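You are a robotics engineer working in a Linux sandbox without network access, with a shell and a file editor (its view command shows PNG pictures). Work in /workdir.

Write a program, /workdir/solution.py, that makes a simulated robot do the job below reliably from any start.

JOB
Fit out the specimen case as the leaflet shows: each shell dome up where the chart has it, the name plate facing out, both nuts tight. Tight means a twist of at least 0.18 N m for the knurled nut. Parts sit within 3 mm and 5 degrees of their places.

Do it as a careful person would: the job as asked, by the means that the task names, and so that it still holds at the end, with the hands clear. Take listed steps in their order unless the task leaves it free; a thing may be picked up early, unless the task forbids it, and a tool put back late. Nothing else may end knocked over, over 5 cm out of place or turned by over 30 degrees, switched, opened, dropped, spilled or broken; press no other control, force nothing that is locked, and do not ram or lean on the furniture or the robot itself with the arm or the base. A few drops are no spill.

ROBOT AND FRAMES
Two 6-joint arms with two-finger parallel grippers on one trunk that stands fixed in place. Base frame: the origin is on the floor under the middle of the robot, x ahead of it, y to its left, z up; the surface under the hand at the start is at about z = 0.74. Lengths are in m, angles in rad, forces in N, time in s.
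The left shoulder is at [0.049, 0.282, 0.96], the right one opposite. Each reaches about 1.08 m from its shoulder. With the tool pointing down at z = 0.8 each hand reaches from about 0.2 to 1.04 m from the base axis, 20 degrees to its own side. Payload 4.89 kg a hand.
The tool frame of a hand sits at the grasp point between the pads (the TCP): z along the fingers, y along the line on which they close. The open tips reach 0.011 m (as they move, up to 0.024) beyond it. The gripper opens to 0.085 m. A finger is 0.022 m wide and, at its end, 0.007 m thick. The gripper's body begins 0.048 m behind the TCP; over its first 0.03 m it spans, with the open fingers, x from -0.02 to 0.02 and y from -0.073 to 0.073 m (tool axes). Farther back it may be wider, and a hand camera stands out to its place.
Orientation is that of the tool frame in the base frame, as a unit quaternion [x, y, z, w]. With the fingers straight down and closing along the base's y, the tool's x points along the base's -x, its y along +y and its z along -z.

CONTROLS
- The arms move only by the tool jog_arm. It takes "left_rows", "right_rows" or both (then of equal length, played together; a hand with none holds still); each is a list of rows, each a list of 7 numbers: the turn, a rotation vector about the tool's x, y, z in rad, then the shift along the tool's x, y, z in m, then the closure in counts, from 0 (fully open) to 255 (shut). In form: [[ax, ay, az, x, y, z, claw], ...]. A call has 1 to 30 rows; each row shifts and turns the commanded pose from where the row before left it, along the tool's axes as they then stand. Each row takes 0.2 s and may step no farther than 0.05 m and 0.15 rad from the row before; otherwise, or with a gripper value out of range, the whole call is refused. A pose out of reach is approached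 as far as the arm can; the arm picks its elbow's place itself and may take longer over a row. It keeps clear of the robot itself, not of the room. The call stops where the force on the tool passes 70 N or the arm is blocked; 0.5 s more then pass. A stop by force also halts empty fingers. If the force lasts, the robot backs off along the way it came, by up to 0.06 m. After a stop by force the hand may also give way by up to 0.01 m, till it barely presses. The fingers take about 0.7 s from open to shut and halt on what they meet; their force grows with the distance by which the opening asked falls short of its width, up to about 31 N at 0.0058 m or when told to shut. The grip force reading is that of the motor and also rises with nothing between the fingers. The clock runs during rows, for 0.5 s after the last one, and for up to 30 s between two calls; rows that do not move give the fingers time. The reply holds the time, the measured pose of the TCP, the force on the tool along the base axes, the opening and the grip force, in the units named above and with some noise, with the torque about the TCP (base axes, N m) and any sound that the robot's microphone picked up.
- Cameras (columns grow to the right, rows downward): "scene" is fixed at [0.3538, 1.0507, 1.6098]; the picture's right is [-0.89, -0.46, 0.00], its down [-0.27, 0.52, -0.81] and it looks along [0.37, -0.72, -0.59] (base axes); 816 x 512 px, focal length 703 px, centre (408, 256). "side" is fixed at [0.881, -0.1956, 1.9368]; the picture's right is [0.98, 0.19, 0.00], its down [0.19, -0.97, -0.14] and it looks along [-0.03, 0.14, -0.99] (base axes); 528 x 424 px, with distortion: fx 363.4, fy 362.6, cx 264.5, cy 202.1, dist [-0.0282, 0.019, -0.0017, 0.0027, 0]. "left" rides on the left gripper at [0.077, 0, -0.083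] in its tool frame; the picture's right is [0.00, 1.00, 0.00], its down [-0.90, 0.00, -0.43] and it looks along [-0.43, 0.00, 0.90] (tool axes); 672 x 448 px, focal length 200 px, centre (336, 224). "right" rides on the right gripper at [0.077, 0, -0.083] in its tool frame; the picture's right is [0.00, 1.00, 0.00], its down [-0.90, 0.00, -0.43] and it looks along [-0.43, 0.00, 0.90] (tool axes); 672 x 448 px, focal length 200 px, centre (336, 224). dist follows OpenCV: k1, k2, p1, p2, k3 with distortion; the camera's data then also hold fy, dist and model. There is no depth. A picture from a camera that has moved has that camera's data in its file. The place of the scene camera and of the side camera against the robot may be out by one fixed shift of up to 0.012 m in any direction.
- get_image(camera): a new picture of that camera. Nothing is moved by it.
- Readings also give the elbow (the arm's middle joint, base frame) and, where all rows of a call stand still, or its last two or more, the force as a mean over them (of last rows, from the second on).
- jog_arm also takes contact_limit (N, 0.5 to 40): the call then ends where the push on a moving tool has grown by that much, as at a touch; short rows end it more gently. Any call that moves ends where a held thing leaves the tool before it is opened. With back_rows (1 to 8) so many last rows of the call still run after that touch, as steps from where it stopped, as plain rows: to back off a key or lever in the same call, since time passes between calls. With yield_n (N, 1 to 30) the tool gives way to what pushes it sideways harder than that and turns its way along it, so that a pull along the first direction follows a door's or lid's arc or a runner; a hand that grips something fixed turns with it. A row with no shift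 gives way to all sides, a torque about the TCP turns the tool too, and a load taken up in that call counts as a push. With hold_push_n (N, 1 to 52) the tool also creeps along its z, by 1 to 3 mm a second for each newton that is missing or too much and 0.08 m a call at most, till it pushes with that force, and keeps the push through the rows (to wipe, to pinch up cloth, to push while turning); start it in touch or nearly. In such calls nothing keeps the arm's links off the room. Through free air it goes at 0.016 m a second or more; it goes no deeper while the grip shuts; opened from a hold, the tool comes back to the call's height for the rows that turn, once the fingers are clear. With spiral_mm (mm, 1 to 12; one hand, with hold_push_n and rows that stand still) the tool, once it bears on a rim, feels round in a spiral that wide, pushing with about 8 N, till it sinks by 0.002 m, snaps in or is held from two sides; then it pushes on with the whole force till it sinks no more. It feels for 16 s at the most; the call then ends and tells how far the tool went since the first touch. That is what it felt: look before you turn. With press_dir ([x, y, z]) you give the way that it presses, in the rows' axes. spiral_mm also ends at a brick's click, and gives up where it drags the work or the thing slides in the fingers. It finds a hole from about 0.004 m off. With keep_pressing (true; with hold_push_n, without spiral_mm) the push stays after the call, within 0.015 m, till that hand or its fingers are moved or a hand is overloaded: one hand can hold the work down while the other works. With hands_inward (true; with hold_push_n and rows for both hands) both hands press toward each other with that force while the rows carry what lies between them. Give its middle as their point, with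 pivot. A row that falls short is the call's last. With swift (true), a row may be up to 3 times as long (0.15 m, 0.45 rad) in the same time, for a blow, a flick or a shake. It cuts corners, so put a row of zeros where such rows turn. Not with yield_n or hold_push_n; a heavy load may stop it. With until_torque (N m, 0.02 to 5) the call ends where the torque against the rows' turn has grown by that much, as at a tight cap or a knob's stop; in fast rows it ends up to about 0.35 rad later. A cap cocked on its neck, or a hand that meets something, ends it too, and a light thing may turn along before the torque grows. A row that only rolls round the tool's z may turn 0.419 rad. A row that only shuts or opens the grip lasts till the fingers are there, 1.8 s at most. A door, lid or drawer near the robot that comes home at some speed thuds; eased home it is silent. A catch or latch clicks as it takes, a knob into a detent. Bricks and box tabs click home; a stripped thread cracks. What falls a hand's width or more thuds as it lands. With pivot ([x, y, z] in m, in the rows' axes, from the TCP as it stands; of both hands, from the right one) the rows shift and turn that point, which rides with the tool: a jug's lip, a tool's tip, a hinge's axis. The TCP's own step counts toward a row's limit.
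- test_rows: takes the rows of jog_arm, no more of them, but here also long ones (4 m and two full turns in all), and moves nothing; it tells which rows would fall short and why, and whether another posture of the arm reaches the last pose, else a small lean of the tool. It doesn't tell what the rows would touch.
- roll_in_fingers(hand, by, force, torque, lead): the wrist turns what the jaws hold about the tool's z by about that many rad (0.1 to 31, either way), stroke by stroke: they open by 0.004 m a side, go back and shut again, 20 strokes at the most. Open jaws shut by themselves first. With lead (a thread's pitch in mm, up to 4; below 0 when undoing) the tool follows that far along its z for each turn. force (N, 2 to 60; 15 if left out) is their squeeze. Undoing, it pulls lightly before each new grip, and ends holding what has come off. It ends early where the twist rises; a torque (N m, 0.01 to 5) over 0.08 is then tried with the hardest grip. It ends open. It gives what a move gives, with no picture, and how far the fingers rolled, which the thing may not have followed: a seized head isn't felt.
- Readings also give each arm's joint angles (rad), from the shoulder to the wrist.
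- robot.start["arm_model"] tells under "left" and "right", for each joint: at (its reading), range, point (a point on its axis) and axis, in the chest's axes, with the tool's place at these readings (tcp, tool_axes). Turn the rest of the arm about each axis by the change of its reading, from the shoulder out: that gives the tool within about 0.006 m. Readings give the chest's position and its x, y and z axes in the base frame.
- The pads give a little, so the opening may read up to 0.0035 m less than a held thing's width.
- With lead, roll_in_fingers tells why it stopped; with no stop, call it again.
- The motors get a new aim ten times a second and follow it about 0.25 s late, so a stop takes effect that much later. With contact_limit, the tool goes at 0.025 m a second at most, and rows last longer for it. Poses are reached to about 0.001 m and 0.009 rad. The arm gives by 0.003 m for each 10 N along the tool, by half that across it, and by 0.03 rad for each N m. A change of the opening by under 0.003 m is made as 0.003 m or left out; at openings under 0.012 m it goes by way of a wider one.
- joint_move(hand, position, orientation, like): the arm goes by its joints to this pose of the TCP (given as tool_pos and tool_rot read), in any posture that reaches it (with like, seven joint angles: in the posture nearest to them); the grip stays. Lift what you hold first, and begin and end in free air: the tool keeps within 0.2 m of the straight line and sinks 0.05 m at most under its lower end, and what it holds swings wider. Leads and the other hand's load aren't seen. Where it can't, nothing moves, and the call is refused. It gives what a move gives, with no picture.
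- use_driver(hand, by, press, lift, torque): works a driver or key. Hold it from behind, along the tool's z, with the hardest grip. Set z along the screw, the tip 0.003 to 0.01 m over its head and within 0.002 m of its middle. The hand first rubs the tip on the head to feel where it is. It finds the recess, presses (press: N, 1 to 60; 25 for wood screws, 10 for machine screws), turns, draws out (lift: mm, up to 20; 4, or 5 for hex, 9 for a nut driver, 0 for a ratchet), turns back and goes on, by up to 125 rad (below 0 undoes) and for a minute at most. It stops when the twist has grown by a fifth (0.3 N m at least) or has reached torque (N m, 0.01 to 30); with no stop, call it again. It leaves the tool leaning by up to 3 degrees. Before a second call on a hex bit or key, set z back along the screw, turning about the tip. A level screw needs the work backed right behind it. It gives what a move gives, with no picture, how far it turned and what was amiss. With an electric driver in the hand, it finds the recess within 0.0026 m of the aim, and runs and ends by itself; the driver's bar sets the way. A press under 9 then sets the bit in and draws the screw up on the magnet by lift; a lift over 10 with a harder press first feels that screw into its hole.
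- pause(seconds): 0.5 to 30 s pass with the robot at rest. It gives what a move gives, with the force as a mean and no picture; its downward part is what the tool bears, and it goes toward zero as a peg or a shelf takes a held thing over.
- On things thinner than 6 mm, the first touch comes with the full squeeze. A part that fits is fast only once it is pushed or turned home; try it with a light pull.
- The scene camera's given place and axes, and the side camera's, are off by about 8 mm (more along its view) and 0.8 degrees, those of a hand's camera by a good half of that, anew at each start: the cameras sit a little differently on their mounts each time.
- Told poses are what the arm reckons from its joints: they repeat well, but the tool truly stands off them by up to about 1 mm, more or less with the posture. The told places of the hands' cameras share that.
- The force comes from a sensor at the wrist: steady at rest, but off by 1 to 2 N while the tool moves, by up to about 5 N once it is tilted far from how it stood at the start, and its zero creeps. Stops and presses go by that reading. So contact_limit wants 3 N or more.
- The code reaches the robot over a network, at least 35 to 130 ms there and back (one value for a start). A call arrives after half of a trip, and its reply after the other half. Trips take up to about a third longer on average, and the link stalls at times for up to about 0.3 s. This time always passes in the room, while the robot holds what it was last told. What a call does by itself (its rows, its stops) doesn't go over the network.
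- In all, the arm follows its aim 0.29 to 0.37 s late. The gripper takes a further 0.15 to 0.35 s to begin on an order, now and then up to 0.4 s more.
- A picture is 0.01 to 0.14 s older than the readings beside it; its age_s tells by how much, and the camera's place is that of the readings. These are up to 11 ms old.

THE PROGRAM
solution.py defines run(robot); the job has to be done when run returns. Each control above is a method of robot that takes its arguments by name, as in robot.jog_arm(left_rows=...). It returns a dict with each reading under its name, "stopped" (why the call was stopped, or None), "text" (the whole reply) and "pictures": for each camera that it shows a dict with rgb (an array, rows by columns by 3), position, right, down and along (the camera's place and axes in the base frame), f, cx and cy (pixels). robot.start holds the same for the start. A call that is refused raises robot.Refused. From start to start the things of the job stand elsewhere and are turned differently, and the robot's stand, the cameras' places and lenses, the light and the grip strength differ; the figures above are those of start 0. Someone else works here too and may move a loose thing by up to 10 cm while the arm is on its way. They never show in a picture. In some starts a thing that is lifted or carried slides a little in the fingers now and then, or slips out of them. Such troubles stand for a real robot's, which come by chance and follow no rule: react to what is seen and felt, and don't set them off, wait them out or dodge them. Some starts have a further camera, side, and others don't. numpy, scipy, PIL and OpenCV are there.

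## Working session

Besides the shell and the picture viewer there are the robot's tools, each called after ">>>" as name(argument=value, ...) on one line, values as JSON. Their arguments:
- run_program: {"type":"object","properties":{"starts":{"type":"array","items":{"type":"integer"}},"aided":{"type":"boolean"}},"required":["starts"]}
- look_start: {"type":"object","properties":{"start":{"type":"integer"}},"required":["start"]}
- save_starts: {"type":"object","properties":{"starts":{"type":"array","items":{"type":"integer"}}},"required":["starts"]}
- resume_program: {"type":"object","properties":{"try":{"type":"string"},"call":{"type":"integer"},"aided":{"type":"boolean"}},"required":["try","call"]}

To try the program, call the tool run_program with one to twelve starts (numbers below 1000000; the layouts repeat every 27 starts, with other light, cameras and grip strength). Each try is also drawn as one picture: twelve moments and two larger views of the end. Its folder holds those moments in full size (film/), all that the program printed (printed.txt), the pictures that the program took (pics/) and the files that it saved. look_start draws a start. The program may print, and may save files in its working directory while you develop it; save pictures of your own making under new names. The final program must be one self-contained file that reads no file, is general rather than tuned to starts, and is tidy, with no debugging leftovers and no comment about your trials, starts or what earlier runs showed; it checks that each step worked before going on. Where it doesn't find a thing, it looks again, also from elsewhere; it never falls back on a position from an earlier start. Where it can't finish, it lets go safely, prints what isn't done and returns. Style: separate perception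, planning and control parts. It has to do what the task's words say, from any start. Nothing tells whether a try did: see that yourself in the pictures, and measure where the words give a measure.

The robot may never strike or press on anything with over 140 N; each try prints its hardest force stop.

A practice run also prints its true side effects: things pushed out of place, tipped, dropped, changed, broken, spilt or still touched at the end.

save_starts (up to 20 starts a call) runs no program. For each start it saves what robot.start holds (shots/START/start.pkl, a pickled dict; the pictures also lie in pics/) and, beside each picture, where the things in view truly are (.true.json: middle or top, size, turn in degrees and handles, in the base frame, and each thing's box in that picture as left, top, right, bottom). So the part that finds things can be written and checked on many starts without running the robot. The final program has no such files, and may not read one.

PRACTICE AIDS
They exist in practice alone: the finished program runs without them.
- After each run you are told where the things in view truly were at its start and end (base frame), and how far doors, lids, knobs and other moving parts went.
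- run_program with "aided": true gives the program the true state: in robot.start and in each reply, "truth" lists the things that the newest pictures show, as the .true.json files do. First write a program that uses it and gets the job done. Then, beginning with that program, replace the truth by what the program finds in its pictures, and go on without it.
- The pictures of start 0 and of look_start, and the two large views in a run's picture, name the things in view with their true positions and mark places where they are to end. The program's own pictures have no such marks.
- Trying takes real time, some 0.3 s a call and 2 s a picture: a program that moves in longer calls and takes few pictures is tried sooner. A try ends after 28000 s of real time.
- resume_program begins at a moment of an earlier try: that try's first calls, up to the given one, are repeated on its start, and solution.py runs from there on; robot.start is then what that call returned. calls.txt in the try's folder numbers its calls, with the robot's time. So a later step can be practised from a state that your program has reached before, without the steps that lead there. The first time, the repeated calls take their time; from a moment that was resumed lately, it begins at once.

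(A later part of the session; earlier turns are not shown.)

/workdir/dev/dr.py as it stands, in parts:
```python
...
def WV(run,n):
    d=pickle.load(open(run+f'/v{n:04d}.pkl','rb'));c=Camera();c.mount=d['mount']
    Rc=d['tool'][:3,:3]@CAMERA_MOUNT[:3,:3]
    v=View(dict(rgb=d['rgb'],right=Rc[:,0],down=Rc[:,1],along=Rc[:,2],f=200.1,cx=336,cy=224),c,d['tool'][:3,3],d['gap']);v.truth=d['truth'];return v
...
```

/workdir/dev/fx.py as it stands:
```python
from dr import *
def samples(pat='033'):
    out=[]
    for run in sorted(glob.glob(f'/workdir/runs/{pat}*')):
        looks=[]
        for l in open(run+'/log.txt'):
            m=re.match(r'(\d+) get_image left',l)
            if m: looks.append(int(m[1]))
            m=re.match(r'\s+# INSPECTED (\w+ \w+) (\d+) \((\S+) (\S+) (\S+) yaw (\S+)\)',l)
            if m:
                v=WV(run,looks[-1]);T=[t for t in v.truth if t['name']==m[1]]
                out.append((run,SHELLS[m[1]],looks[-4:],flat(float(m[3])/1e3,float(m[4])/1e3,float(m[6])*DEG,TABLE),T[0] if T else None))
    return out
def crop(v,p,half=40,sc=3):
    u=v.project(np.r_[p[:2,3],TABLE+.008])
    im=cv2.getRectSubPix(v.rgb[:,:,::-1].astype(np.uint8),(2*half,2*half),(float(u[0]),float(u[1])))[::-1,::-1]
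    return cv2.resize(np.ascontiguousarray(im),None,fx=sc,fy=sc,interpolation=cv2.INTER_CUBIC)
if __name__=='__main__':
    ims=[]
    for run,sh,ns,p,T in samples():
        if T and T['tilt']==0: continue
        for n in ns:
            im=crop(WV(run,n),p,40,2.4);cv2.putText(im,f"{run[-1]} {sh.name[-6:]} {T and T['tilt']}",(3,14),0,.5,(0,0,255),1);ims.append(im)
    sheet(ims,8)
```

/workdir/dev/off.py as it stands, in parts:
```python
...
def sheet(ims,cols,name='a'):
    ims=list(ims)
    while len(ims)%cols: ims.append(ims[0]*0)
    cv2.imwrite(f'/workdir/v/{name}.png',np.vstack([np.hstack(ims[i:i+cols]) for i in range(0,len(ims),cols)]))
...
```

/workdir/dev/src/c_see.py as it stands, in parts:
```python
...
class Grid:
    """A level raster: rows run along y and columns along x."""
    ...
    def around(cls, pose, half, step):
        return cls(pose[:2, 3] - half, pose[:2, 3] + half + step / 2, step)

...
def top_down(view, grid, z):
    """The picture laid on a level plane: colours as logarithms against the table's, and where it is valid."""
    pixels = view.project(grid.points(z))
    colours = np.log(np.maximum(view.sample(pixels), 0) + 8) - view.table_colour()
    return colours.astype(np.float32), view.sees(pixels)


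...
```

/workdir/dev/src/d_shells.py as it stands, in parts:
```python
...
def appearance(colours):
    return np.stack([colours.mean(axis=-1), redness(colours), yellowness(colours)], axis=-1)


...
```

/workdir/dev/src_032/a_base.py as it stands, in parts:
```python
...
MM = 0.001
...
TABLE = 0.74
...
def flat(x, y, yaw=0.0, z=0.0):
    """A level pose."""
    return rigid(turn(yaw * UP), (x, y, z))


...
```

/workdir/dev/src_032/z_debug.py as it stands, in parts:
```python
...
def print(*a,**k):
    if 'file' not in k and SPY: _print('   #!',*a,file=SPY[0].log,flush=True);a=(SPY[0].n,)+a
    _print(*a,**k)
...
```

View /workdir/v/a.png

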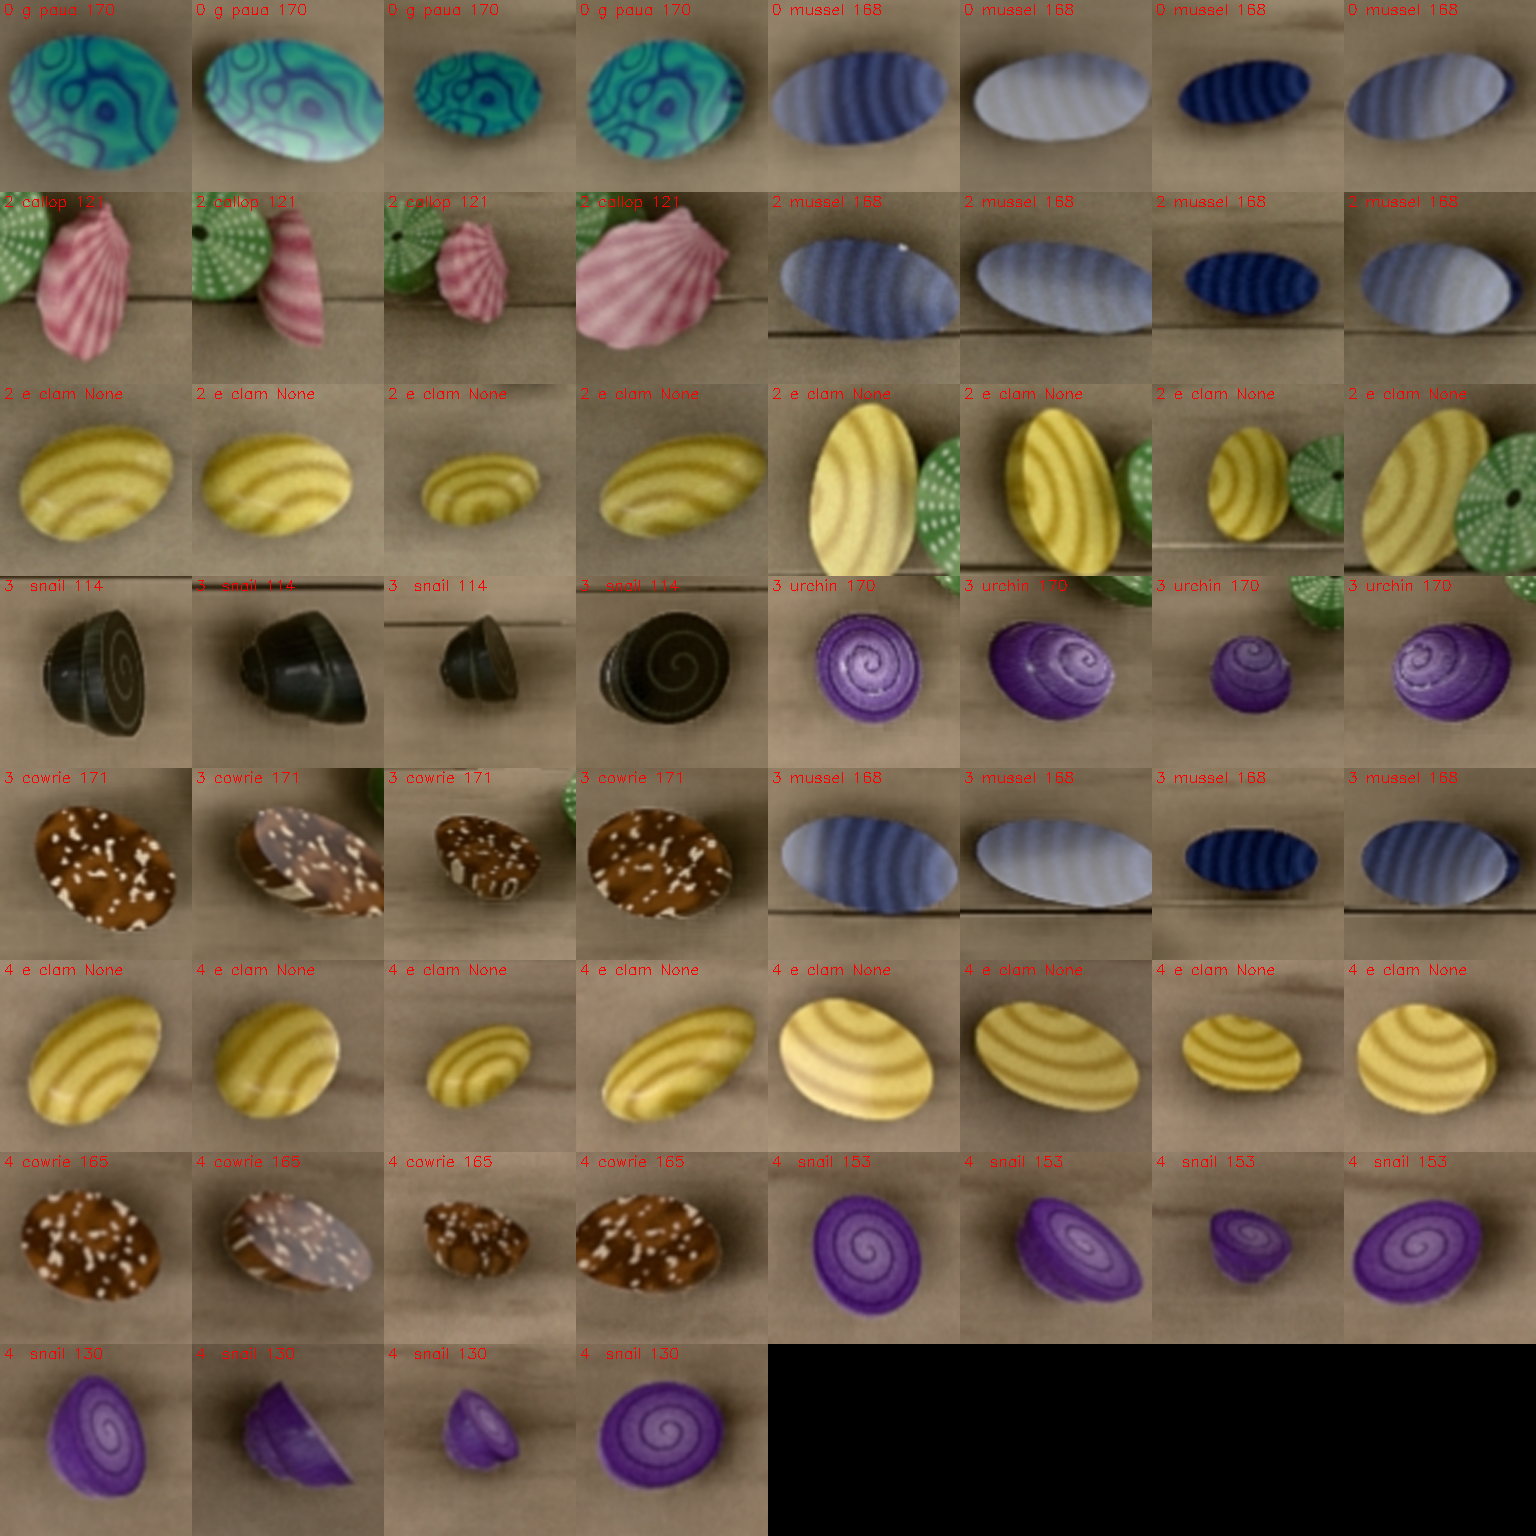

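```bash
cd /workdir/dev; ./lg.sh 033_start0 216 226 200; sed -n 1,140p src/c_see.py
```

```text
216 left 28 t 445.4 [0.7912, 0.532, 0.8068] [-0.652, 0.654, -0.271, -0.272] F [-1.5, 2.0, 0.3] M [-0.1, -0.21, 0.11] gap 0.0345 30.8 
217 left 6 t 447.3 [0.7906, 0.5325, 0.8025] [0.572, -0.571, 0.415, 0.417] F [-2.2, 3.9, -0.3] M [-0.13, -0.18, 0.24] gap 0.0345 30.7 
218 left 4 {'contact_limit': 8} t 448.7 [0.7907, 0.5317, 0.7872] [-0.572, 0.572, -0.415, -0.416] F [-1.5, 4.2, 0.1] M [-0.09, -0.15, 0.15] gap 0.0345 31.0 
219 left 13 {'contact_limit': 3} t 451.6 [0.7906, 0.5319, 0.7653] [0.573, -0.572, 0.414, 0.415] F [-3.4, 4.0, 1.3] M [0.02, -0.22, 0.37] gap 0.0345 30.2 stopped in row 12 (left hand): the force on the
   # laid 7.72 34.50
220 left 1 t 452.8 [0.7901, 0.5318, 0.765] [-0.571, 0.573, -0.416, -0.415] F [-2.2, 3.6, 0.8] M [-0.02, -0.18, 0.23] gap 0.0545 0.1 
221 left 22 t 457.9 [0.7909, 0.5318, 0.8293] [-0.706, 0.708, 0.001, 0.001] F [0.2, 0.8, -0.8] M [-0.09, 0.02, -0.02] gap 0.0545 0.0 
222 left 14 t 461.9 [0.8676, 0.5044, 0.8208] [0.003, 1.0, -0.002, 0.001] F [0.2, 0.0, 0.3] M [0.02, 0.01, 0.0] gap 0.0853 0.0 
223 get_image left
   # sight sea urchin 0.02 (790.7 526.0 740.0 yaw 0.00) 0.24 in case (-562.8 93.6 0.0 yaw 89.76) TRUE (-559.8 92.9 -5.0 yaw -126.24) tilt 168
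   # sight sea urchin 0.11 (917.1 642.0 740.0 yaw 0.00) 0.47 in case (-678.3 220.5 0.0 yaw 89.76) TRUE (-559.8 92.9 -5.0 yaw -126.24) tilt 168
   #! sea urchin the sea urchin is not where it was
224 left 1 t 462.9 [0.8674, 0.5044, 0.8288] [0.003, 1.0, -0.002, 0.0] F [0.8, 0.2, -0.3] M [0.0, 0.12, -0.03] gap 0.0853 0.1 
225 right 1 t 463.8 [0.562, -0.5014, 0.9806] [-0.002, 1.0, 0.001, 0.001] F [0.3, 0.4, 0.1] M [-0.07, 0.05, -0.02] gap 0.0848 0.1 
226 left 7 t 465.8 [0.7206, 0.4072, 0.8218] [0.003, 1.0, -0.002, 0.001] F [0.2, 0.4, 0.5] M [-0.02, 0.02, 0.0] gap 0.0853 0.0 
# ======================================================================================
# Perception
# ======================================================================================

CAMERA_AXES = np.array([[0, 1, 0], [-0.9026, 0, -0.4304], [-0.4304, 0, 0.9026]]).T
CAMERA_MOUNT = rigid(Rotation.from_matrix(CAMERA_AXES).as_matrix(), (0.0769, 0, -0.0832))

FINGER_HALF_WIDTH = 11 * MM

# Standard deviations that tell a fit what may change: three shifts, then three turns.
ON_TABLE = np.array([0.02, 0.02, 0, 0, 0, 0.1])
MOUNT_ERROR = np.array([0.005, 0.005, 0.005, 0.012, 0.012, 0.012])


def tip_reach(gap):
    """How far the fingertips stand beyond the TCP at an opening."""
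    return np.interp(gap / MM, (0, 18, 28, 45, 65, 85), (23.7, 24.1, 23.3, 21.7, 17.4, 10.5)) * MM


class Camera:
    """A hand camera: its pose in the tool frame, which calibration corrects."""

    def __init__(self):
        self.mount = CAMERA_MOUNT.copy()


class View:
    """One picture of a hand camera, with the pose of the tool that took it."""

    def __init__(self, picture, camera, tcp, gap):
        axes = Rotation.from_matrix(np.array([picture[k] for k in ("right", "down", "along")]).T)
        self.tool = rigid(axes.as_matrix() @ CAMERA_MOUNT[:3, :3].T, tcp)
        self.camera = camera
        self.rgb = np.asarray(picture["rgb"], np.float32)
        self.focal, self.centre = picture["f"], np.array([picture["cx"], picture["cy"]])
        self.clear = self._clear_of_gripper(gap)

    @property
    def pose(self):
        return self.tool @ self.camera.mount

    def project(self, points, pose=None):
        local = apply(inverse(self.pose if pose is None else pose), points)
        return local[..., :2] / np.maximum(local[..., 2:], 1e-3) * self.focal + self.centre

    def sees(self, pixels):
        size = np.array(self.clear.shape[::-1]) - 1
        column, row = np.moveaxis(np.clip(np.round(pixels), 0, size).astype(int), -1, 0)
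        return self.clear[row, column]

    def sample(self, pixels, image=None):
        pixels = np.clip(pixels, -9, 9999).astype(np.float32)
        return cv2.remap(self.rgb if image is None else image, pixels[..., 0], pixels[..., 1],
                         cv2.INTER_CUBIC, borderMode=cv2.BORDER_REPLICATE)

    def _clear_of_gripper(self, gap):
        """The pixels that show the room, rather than the fingers, their links or the gripper's body."""
        inner, tip = gap / MM / 2, tip_reach(gap) / MM
        finger = [(x, inner + y, tip - z) for x in (-11, 11) for y, z in ((-1, 0), (9, 0), (15, 18), (15, 40), (-1, 40))]
        links = [(14, y, z) for y, z in ((inner, tip - 45), (inner + 28, tip - 45), (73, -63), (73, -90), (0, -90))]
        body = [(14, y, z) for y in (0, 40) for z in (-52, -90)]
        hidden = np.zeros(self.rgb.shape[:2], np.uint8)
        for corners, side in product((finger, links, body), (1, -1)):
            pixels = self.project(np.array(corners) * (MM, side * MM, MM), self.camera.mount)
            cv2.fillConvexPoly(hidden, cv2.convexHull(pixels.astype(np.int32)), 1)
        clear = cv2.dilate(hidden, np.ones((9, 9))) == 0
        clear[:4], clear[-4:], clear[:, :4], clear[:, -4:] = False, False, False, False
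        return clear

    def table_colour(self):
        """The commonest colour on the table, as logarithms."""
        grid = Grid((0.62, -0.62), (1.02, 0.62), 8 * MM)
        pixels = self.project(grid.points(TABLE))
        colours = np.log(np.maximum(self.sample(pixels)[self.sees(pixels)], 0) + 8)
        colour = np.median(colours, axis=0)
        for _ in range(3):
            tint = colours - colour
            off = np.ptp(tint, axis=1) + 0.3 * abs(tint.mean(axis=1))
            colour = np.median(colours[off <= np.quantile(off, 0.4)], axis=0)
        return colour


class Grid:
    """A level raster: rows run along y and columns along x."""

    def __init__(self, low, high, step):
        self.low, self.step = np.array(low, float), step
        self.xs, self.ys = (np.arange(a, b, step) for a, b in zip(low, high))

    @classmethod
    def around(cls, pose, half, step):
        return cls(pose[:2, 3] - half, pose[:2, 3] + half + step / 2, step)

    def points(self, z):
        x, y = np.meshgrid(self.xs, self.ys)
        return np.dstack([x, y, np.full_like(x, z)])

    def place(self, row, column):
        return self.low + self.step * np.array([column, row])


def top_down(view, grid, z):
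    """The picture laid on a level plane: colours as logarithms against the table's, and where it is valid."""
    pixels = view.project(grid.points(z))
    colours = np.log(np.maximum(view.sample(pixels), 0) + 8) - view.table_colour()
    return colours.astype(np.float32), view.sees(pixels)


def redness(colours):
    return colours[..., 0] - colours[..., 1]


def yellowness(colours):
    return (colours[..., 0] + colours[..., 1]) / 2 - colours[..., 2]


def edge_field(colours, valid):
    """Edges as complex numbers: twice their direction as the angle, and a strength that saturates."""
    smooth = cv2.GaussianBlur(colours, (0, 0), 0.7)
    slope = cv2.Sobel(smooth, -1, 1, 0) + 1j * cv2.Sobel(smooth, -1, 0, 1)
    doubled = -(slope ** 2).sum(axis=2)
    return doubled / (abs(doubled) + 0.25) * ndimage.binary_erosion(valid, iterations=2)


# ---- Finding things roughly: a pattern of edges and colour is slid over the top-down picture.


@dataclass
class Pattern:
    height: float
    edges: list
    tint: object
    tinted: list
    plain: list
    tint_weight: float = 0.5
    emphasis: np.ndarray = field(default_factory=lambda: np.eye(3))


def box_points(x0, x1, y0, y1):
    x, y = np.meshgrid(np.arange(x0, x1 + 0.1, 2.0), np.arange(y0, y1 + 0.1, 2.0))
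```

```bash
cd /workdir/dev; sed -n 141,402p src/c_see.py; cat src/d_tumbled.py
```

```text
    return np.c_[x.ravel(), y.ravel()] * MM


def top_edges(shape, pose, height):
    points = apply(pose, shape.points)
    on_top = (abs(points[:, 2] - height) < 4 * MM) & (abs(shape.tangents[:, 2]) < 0.5)
    return np.c_[points[on_top, :2], (shape.tangents @ pose[:3, :3].T)[on_top, :2]]


CASE_PATTERN = Pattern(
    CASE_TOP, [top_edges(CASE, np.eye(4), CASE_TOP)], redness,
    [box_points(-182, 182, y, y + 8) for y in (-78, 70)] + [box_points(x, x + 20, -70, 70) for x in (-182, 162)],
    [box_points(-120, 120, -30, 30)])
LID_PATTERN = Pattern(
    8 * MM, [top_edges(LID, np.eye(4), 8 * MM)], redness,
    [box_points(-180, 180, y, y + 6) for y in (-75.5, 69.5)],
    [box_points(-180, 180, y, y + 4) for y in (-88, -61, 57, 84)]
    + [box_points(x, x + 20, y, y + 6) for x in (-206, 186) for y in (-75.5, 69.5)])
RACK_PATTERN = Pattern(
    34 * MM, [top_edges(LONG_DIVIDER, RACK_LONG, 34 * MM)]
    + [top_edges(SHORT_DIVIDER, pose, 34 * MM) for pose in RACK_SHORTS], yellowness,
    [box_points(-160, 160, -2, 2), box_points(-70, 110, -150, -20)],
    [box_points(-170, -130, -170, -50), box_points(-100, 130, -240, -205)])


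def stamp(points, weights, yaw, step):
    """Weighted points, turned by the yaw, as a kernel."""
    cells = points @ turn(yaw * UP)[:2, :2].T / step
    half = int(abs(cells).max()) + 3
    kernel = np.zeros((2 * half + 1, 2 * half + 1), np.float32)
    column, row = (np.round(cells).astype(int) + half).T
    np.add.at(kernel, (row, column), weights)
    return cv2.GaussianBlur(kernel, (0, 0), 0.8)


def slide_pattern(pattern, views, grid, yaws, blank=(), ground=TABLE):
    """The pose in which the pattern matches best, and how well (about 1 for a clear match)."""
    edges, tint, count = 0, 0, 1e-6
    for view in views:
        colours, valid = top_down(view, grid, ground + pattern.height)
        points = grid.points(ground + pattern.height).reshape(-1, 3)
        valid &= ~hidden_behind(points, view.pose[:3, 3], blank, -3 * MM).reshape(valid.shape)
        edges = edges + edge_field(colours @ pattern.emphasis.astype(np.float32), valid)
        tint = tint + np.clip(pattern.tint(colours) / 0.3, 0, 1) * valid
        count = count + valid
    layers = [(layer / count).astype(np.float32) for layer in (edges.real, edges.imag, tint)]
    outline, tinted, plain = (np.vstack(part) for part in (pattern.edges, pattern.tinted, pattern.plain))
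    patches = np.vstack([tinted, plain])
    signs = np.r_[np.full(len(tinted), 1 / len(tinted)), np.full(len(plain), -1 / len(plain))]
    best = (-np.inf, None)
    for yaw in yaws:
        doubled = 2 * (np.arctan2(outline[:, 3], outline[:, 2]) + yaw)
        kernels = [stamp(outline[:, :2], part(doubled) / len(outline), yaw, grid.step) for part in (np.cos, np.sin)]
        kernels.append(stamp(patches, pattern.tint_weight * signs, yaw, grid.step))
        score = sum(cv2.filter2D(layer, -1, kernel, borderType=cv2.BORDER_CONSTANT)
                    for layer, kernel in zip(layers, kernels))
        cell = np.unravel_index(score.argmax(), score.shape)
        if score[cell] > best[0]:
            best = (float(score[cell]), flat(*grid.place(*cell), yaw, ground))
    return best[1], best[0]


def find_pattern(pattern, views, yaw, blank=()):
    """Searches the whole table for a thing that is turned by about that yaw."""
    table = Grid((0.5, -0.8), (1.15, 0.6), 4 * MM)
    pose, _ = slide_pattern(pattern, views, table, yaw + np.arange(-36, 37, 2) * DEG, blank)
    near = Grid.around(pose, 0.27, 1.5 * MM)
    return slide_pattern(pattern, views, near, yaw_of(pose) + np.arange(-2, 2.1, 0.5) * DEG, blank)


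# ---- Finding things exactly: their edges are fitted to the edges in the pictures.


@dataclass(eq=False)
class Body:
    """A shape at a pose; `freedom` holds how far a fit may move it, in its own frame."""
    shape: Shape
    pose: np.ndarray
    freedom: np.ndarray = field(default_factory=lambda: np.zeros(6))
    support: float = 0.0
    seen: int = 0


def hidden_behind(points, eye, bodies, inset=0.4 * MM):
    hidden = np.zeros(len(points), bool)
    for body in bodies:
        local = apply(inverse(body.pose), points)
        ray = apply(inverse(body.pose), eye) - local + 1e-12
        for low, high in body.shape.boxes:
            first, second = (low + inset - local) / ray, (high - inset - local) / ray
            enter, leave = np.minimum(first, second).max(axis=1), np.maximum(first, second).min(axis=1)
            hidden |= (enter < leave) & (leave > 0) & (enter < 1)
    return hidden


def measure_edges(view, body, bodies, reach):
    """For each visible edge point: its index, the edge found across it, the normal and a weight."""
    points = apply(body.pose, body.shape.points)
    pixels = view.project(points)
    along = view.project(points + body.shape.tangents @ body.pose[:3, :3].T * 1e-4) - pixels
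    along /= np.linalg.norm(along, axis=1, keepdims=True) + 1e-12
    index = np.flatnonzero(view.sees(pixels) & ~hidden_behind(points, view.pose[:3, 3], bodies))
    if not len(index):
        return index, np.zeros((0, 2)), np.zeros((0, 2)), np.zeros(0)
    pixels, along = pixels[index], along[index]
    normal = np.c_[-along[:, 1], along[:, 0]]
    offsets = np.arange(-reach - 1, reach + 1.01, 0.25)
    profile = sum(view.sample(pixels[:, None] + offsets[:, None] * normal[:, None] + k * along[:, None])
                  for k in (-1, 0, 1)) / 3
    change = profile[:, 6:] - profile[:, :-6]
    strength, offsets = np.linalg.norm(change, axis=2), offsets[4:-4]
    before, middle, after = strength[:, :-2], strength[:, 1:-1], strength[:, 2:]
    merit = np.sqrt(middle) * (middle >= before) * (middle > after) * np.exp(-0.5 * (offsets / reach) ** 2)
    pick = (np.arange(len(index)), merit.argmax(axis=1))
    before, middle, after = before[pick], middle[pick], after[pick]
    offset = offsets[pick[1]] + 0.125 * (before - after) / np.minimum(before - 2 * middle + after, -1e-6)
    weight = np.clip(middle / 50, 0, 1) * (middle > 8) * (merit[pick] > 0)
    brighter = np.where(change[:, 1:-1][pick].sum(axis=1) > 0, 1, -1)
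    return index, pixels + np.clip(offset, -reach, reach)[:, None] * normal, normal * brighter[:, None], weight


def solve_robustly(misfit, weights, size, scale):
    """Gauss-Newton with a Cauchy loss; the unknowns are scaled so that each has a prior of 0 +- 1."""
    unknowns = np.zeros(size)
    for _ in range(2):
        errors = misfit(unknowns)
        slopes = np.column_stack([(misfit(unknowns + 1e-3 * unit) - errors) / 1e-3 for unit in np.eye(size)])
        step = np.zeros(size)
        for _ in range(8):
            trust = weights / (1 + ((errors + slopes @ step) / scale) ** 2) / 0.5 ** 2
            step = -np.linalg.solve(slopes.T * trust @ slopes + np.eye(size), slopes.T * trust @ errors + unknowns)
        unknowns = unknowns + step
    return unknowns


def fit(bodies, views, reaches=(4, 2.5, 1.5, 1.5), remount=False):
    """Moves the free bodies (and, with remount, the views' camera) until their edges match the pictures."""
    free = [body for body in bodies if body.freedom.any()]
    scales = np.concatenate([body.freedom for body in free] + [MOUNT_ERROR * remount, [0.2]])
    used = np.flatnonzero(scales)

    def unpack(unknowns):
        steps = np.zeros(len(scales))
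        steps[used] = unknowns * scales[used]
        poses = [body.pose @ nudge(steps[6 * k:6 * k + 6]) for k, body in enumerate(free)]
        return poses, nudge(steps[-7:-1]), steps[-1]

    for reach in reaches:
        found = [(k, view, *measure_edges(view, body, bodies, reach)) for k, body in enumerate(free) for view in views]

        def misfits(unknowns):
            poses, correction, bloom = unpack(unknowns)
            return [((view.project(apply(poses[k], free[k].shape.points[index]), view.pose @ correction) - edge)
                     * normal).sum(axis=1) + bloom for k, view, index, edge, normal, _ in found]

        weights = np.concatenate([entry[-1] for entry in found])
        unknowns = solve_robustly(lambda u: np.concatenate(misfits(u)), weights, len(used), reach / 4)
        errors = misfits(unknowns)
        poses, correction, _ = unpack(unknowns)
        for k, body in enumerate(free):
            matched = np.concatenate([(abs(error) < 0.7) & (entry[-1] > 0)
                                      for error, entry in zip(errors, found) if entry[0] == k])
            body.pose, body.seen, body.support = poses[k], len(matched), matched.sum() / max(len(matched), 1)
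        if remount:
            views[0].camera.mount = views[0].camera.mount @ correction


def stepped(poses, steps, centre=np.zeros(3)):
    """Poses after steps (three shifts, three turns), each made about that centre in the pose's own frame."""
    moves = np.tile(np.eye(4), (len(steps), 1, 1))
    moves[:, :3, :3] = Rotation.from_rotvec(steps[:, 3:]).as_matrix()
    moves[:, :3, 3] = centre + steps[:, :3] - moves[:, :3, :3] @ centre
    return poses @ moves


def edge_merits(shape, poses, view, edges, blur, power):
    """For each pose, how well the shape follows edges that are given as their directions to that power."""
    edges = cv2.GaussianBlur(np.dstack([edges.real, edges.imag]).astype(np.float32), (0, 0), blur)
    points, tangents, merits = shape.points.T.astype(np.float32), shape.tangents.T.astype(np.float32), []
    for local in np.array_split((inverse(view.pose) @ poses).astype(np.float32), len(poses) // 5000 + 1):
        x, y, z = np.moveaxis(local[:, :3, :3] @ points + local[:, :3, 3:], 1, 0)
        dx, dy, dz = np.moveaxis(local[:, :3, :3] @ tangents, 1, 0)
        found = view.sample(np.dstack([x / z, y / z]) * view.focal + view.centre, edges)
        along = dx * z - x * dz + 1j * (dy * z - y * dz)
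        merits.append(((found[..., 0] - 1j * found[..., 1]) * (along / (abs(along) + 1e-9)) ** power).real.mean(axis=1))
    return np.concatenate(merits)


def hunt(body, view, steps, centre):
    """Fits a body that may have slid: the likeliest of the steps, about that centre in its own frame, are tried."""
    poses, trials = stepped(body.pose, steps, centre), [Body(body.shape, body.pose, body.freedom)]
    merit = edge_merits(body.shape, poses, view, edge_field(np.log(view.rgb + 8), view.clear), 1.2, 2)
    pixels = view.project(body.shape.points @ poses[:, :3, :3].transpose(0, 2, 1) + poses[:, None, :3, 3])
    for _ in range(8):
        best = merit.argmax()
        trials.append(Body(body.shape, poses[best], body.freedom))
        merit[np.median(abs(pixels - pixels[best]).sum(axis=2), axis=1) < 2] = -np.inf
    for trial in trials:
        fit([trial], [view], (4, 2.5, 1.5, 1.5))
    best = max(trials, key=lambda trial: trial.support)
    body.pose, body.support, body.seen = best.pose, best.support, best.seen


def steps_within(spans, counts):
    """All steps on a raster: three shifts and three turns, each to either side by its span."""
    axes = [np.linspace(-span, span, count) if count > 1 else [0] for span, count in zip(spans, counts)]
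    return np.stack(np.meshgrid(*axes), axis=-1).reshape(-1, 6)


def end_shift(view, strip, start, limit):
    """How far along its length a strip lies from its pose, by where its top face, lit or shaded, should start."""
    top, step = strip.shape.boxes[0, 1, 2], 0.1 * MM
    along = np.arange(-limit - 30 * step, limit + 60 * step, step)
    points = np.stack([np.c_[start + along, np.full((len(along), 2), (y, top))] for y in (-MM, 0, MM)])
    colours = view.sample(view.project(apply(strip.pose, points))).mean(axis=0)
    for k in range(len(along) - 60, 30, -1):
        face, near = colours[k + 25:k + 55].mean(axis=0), colours[k - 10:k + 25]
        shade = np.clip(near @ face / (face @ face), 0.8, 1.1)
        foreign = np.linalg.norm(near - shade[:, None] * face, axis=1)
        if foreign[10] > 0.08 * np.linalg.norm(face):
            return along[k - 10 + np.flatnonzero(foreign > foreign.max() / 2)[-1]]
    return None


def case_in_one_view(view, rough):
    """The case as a camera that is not calibrated shows it, or None."""
    near, yaws = Grid.around(rough, 0.25, 2 * MM), yaw_of(rough) + np.arange(-3, 3.1, 1) * DEG
    best = None
    for lift in (0, -5, 5, -10, 10):
        pose, _ = slide_pattern(CASE_PATTERN, [view], near, yaws, ground=TABLE + lift * MM)
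        case = Body(CASE, pose, np.array([0.01, 0.01, 0.005, 0.015, 0.015, 0.03]))
        fit([case], [view], (5, 4, 3, 2, 1.5))
        if distance(case.pose, rough) < 0.05 and case.support > (best.support if best else 0.78):
            best = case
        if best and best.support > 0.85:
            break
    return best


def calibrate(views, rough):
    """Corrects the views' camera against the case, whose rough pose is given. Returns the fitted case."""
    camera, case, targets = views[0].camera, Body(CASE, rough, ON_TABLE), {}

    def misfit(unknowns):
        pose, mount = rough @ nudge(unknowns[:6] * ON_TABLE), CAMERA_MOUNT @ nudge(unknowns[6:] * MOUNT_ERROR)
        return np.concatenate([(view.project(apply(pose, points), view.tool @ mount) - pixels).ravel()
                               for view, (points, pixels) in targets.items()])

    for view in views + views:
        alone = view not in targets and case_in_one_view(view, case.pose)
        if alone:
            pixels = view.project(apply(alone.pose, CASE.points))
            targets[view] = CASE.points[view.sees(pixels)], pixels[view.sees(pixels)]
            unknowns = solve_robustly(misfit, 0.01, 12, 3.0)
            case.pose = rough @ nudge(unknowns[:6] * ON_TABLE)
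            camera.mount = CAMERA_MOUNT @ nudge(unknowns[6:] * MOUNT_ERROR)
    if targets:
        fit([case], views, (3, 2, 1.5, 1.5), remount=True)
    return case


# ---- Dividers, the plate and the lid after a fall: the outline of the face that is uppermost is looked for.


@dataclass(eq=False)
class Face:
    """A counter-clockwise outline, its pose in the thing, and the tint by which it stands out."""
    outline: Shape
    frame: np.ndarray
    tint: object


def lightness(colours):
    return colours.mean(axis=-1)


def likeness(colour, spread):
    return lambda colours: np.exp(-0.5 * (((appearance(colours) - colour) / spread) ** 2).sum(axis=-1))


SLATE, WHITE = likeness((-0.95, 0.14, 0.13), (0.35, 0.12, 0.2)), likeness((0.35, -0.05, -0.09), (0.2, 0.08, 0.12))


def loop(corners, z=0.0):
    """The edges round a level polygon; the long ones get their points more thinly."""
    pairs = zip(corners, np.roll(corners, -1, axis=0))
    return [line((*a, z), (*b, z), 1.5 + np.linalg.norm(b - a) / 14) for a, b in pairs]


def strip_faces(strip, notches=(), side=1, tints=(lightness,) * 3):
    """The top, the front and the back of a strip. Its notches are in the upper side (1) or the lower one (-1)."""
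    half, thick, height = strip.boxes[0, 1] / MM
    rim = [(x + dx, y) for x in reversed(notches) for dx, y in ((3, height / 2), (3, 0), (-3, 0), (-3, height / 2))]
    flank = side * np.array([(-half, -height / 2), (half, -height / 2), (half, height / 2), *rim, (-half, height / 2)])
    top = np.array([(-half, -thick), (half, -thick), (half, thick), (-half, thick)])
    front = rigid(turn((np.pi / 2, 0, 0)), (0, -thick * MM, height * MM / 2))
    frames = flat(0, 0, 0, height * MM), front, flat(0, 0, np.pi) @ front
    return [Face(shape_from_mm(loop(corners)), *rest) for corners, *rest in zip((top, flank, flank), frames, tints)]


def lid_faces():
    rail = np.array([(-181.5, 67.5), (181.5, 67.5), (181.5, 77.5), (-181.5, 77.5)])
    return [Face(shape_from_mm([*loop(rail), *loop(-rail), ring((0, 0, 16.6), 11, 12)]), flat(0, 0, 0, 7.9 * MM), redness)]


FACES = {LONG_DIVIDER: strip_faces(LONG_DIVIDER, SHORT_SLOTS_MM), SHORT_DIVIDER: strip_faces(SHORT_DIVIDER, (0,), -1),
         PLATE: strip_faces(PLATE, tints=(SLATE, WHITE, SLATE)), LID: lid_faces()}


def face_edges(view, face, blank):
    """The directions in which the face's outline would run along the edges of a picture, but for known bodies."""
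    valid = view.clear.astype(np.uint8)
    for body in blank:
        for low, high in body.shape.boxes:
            corners = view.project(apply(body.pose, list(product(*zip(low - MM, high + MM)))))
            cv2.fillConvexPoly(valid, cv2.convexHull(corners.clip(-9999, 9999).astype(np.int32)), 0)
    tint = face.tint(cv2.GaussianBlur(np.log(view.rgb + 8), (0, 0), 0.7) - view.table_colour())
    slope = cv2.Sobel(tint, -1, 1, 0) + 1j * cv2.Sobel(tint, -1, 0, 1)
    return 1j * slope / np.hypot(abs(slope), 0.4) * valid


def find_face(face, near, views, blank):
    """The merit and the pose of a face that lies about level near a pose: random poses are bettered step by step."""
    random, count = np.random.default_rng(0), 100000
    poses = np.tile(np.eye(4), (count, 1, 1))
    angles = random.normal(0, (18, 5, 10), (count, 3)) * DEG + (yaw_of(near @ face.frame), 0, 0)
    poses[:, :3, :3] = Rotation.from_euler("ZYX", angles).as_matrix()
    poses[:, :2, 3] = random.normal(near[:2, 3], 0.035, (count, 2))
    poses[:, 2, 3] = TABLE + face.frame[2, 3] * face.frame[2, 2] + random.triangular(0, 0.008, 0.055, count)
    length, width, _ = np.maximum(face.outline.points.max(axis=0), 0.012)
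    spread = np.array([3, 1, 1, 1 / width, 1 / length, 1 / length]) * MM
    edges = [face_edges(view, face, blank) for view in views]
    for blur, keep in zip((3, 2.5, 2, 2, 1.5, 1.5, 1.2, 1, 0.7, 0.5, 0.5), (700, 400, 300, 200, 100, 70, 50, 40, 30, 20, 1)):
        merits = np.mean([edge_merits(face.outline, poses, *pair, blur, 1) for pair in zip(views, edges)], axis=0)
        merits -= 0.4 * (1 - poses[:, 2, 2])
        best = merits.reshape(-1, 50).argmax(axis=1) + np.arange(0, len(poses), 50)
        best = best[np.argsort(-merits[best])[:keep]]
        steps = random.normal(0, spread * blur, (keep * 50, 6)) * (random.random((keep * 50, 6)) < 0.4)
        poses, kept = stepped(poses[best].repeat(50, axis=0), steps), poses[best[0]]
    return merits[best[0]], kept


def find_fallen(body, views, blank):
    """The face that a fallen body shows uppermost, with its merit and its pose."""
    return max(((face, *find_face(face, body.pose, views, blank)) for face in FACES[body.shape]), key=lambda found: found[1])
```

```bash
cd /workdir/dev; cat > fx2.py <<'E'
from fx import *
ims=[]
for run,n,p in (('033_start0',223,(.790,.523)),('033_start2',80,(.761,.428)),('033_start4',164,(.676,.422))):
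    v=WV('/workdir/runs/'+run,n);ims.append(crop(v,flat(*p),40,2.4))
    c,_=top_down(v,Grid.around(flat(*p),.008,.001),TABLE+.02);print(appearance(np.log(np.exp(c).mean(axis=(0,1)))))
for run,sh,ns,p,T in samples():
    if T and T['tilt']==0 and sh.name not in ('young paua','rock mussel','spotted cowrie'): 
        for n in ns[:2]: ims.append(crop(WV(run,n),p,40,2.4))
sheet(ims,8)
E
python3 fx2.py
```

```text
[ 0.14271438 -0.28204873 -0.07729575]
[-0.01627012 -0.316835    0.00807566]
[-0.10011455 -0.3317464   0.01335996]
```

View /workdir/v/a.png

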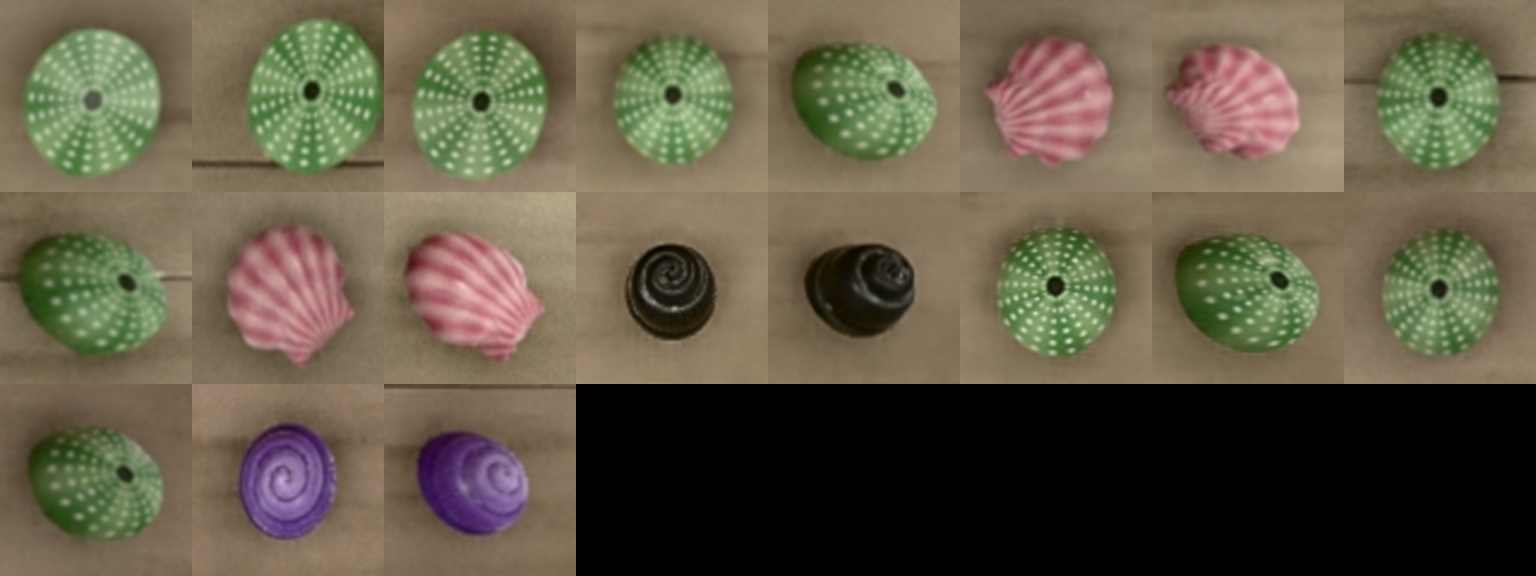

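```bash
cd /workdir/dev; cat > fx3.py <<'E'
from fx import *
ims=[]
S=samples()
for run,sh,ns,p,T in S:
    if sh.name in ('turban snail','fan scallop','spotted cowrie','rock mussel','violet snail') and T['tilt']>0 or sh.name=='turban snail':
        for n in ns[1:2]:
            v=WV(run,n);g=Grid.around(p,.045,.0005);c,valid=top_down(v,g,TABLE+sh.height*MM/2)
            a=appearance(cv2.GaussianBlur(c,(0,0),1.5))
            row=[np.clip(np.exp(c)*110,0,255)[:,:,::-1]]+[np.dstack([np.clip(128+a[...,k]*s,0,255)]*3) for k,s in enumerate((110,400,400))]
            ims+= [r.astype(np.uint8) for r in row]
            sel=(a[...,0]<-.4)&(a[...,0]>-.6);print(sh.name,np.round(np.median(a[sel],axis=0),2))
sheet(ims,8)
E
python3 fx3.py
```

```text
rock mussel [-0.49  0.03  0.1 ]
fan scallop [-0.48  0.03  0.15]
rock mussel [-0.47  0.03  0.13]
turban snail [-0.49  0.03  0.12]
turban snail [-0.49  0.03  0.12]
spotted cowrie [-0.48  0.04  0.13]
rock mussel [-0.49  0.03  0.11]
spotted cowrie [-0.48  0.05  0.13]
violet snail [-0.49  0.29 -0.61]
violet snail [-0.49  0.09 -0.07]
```

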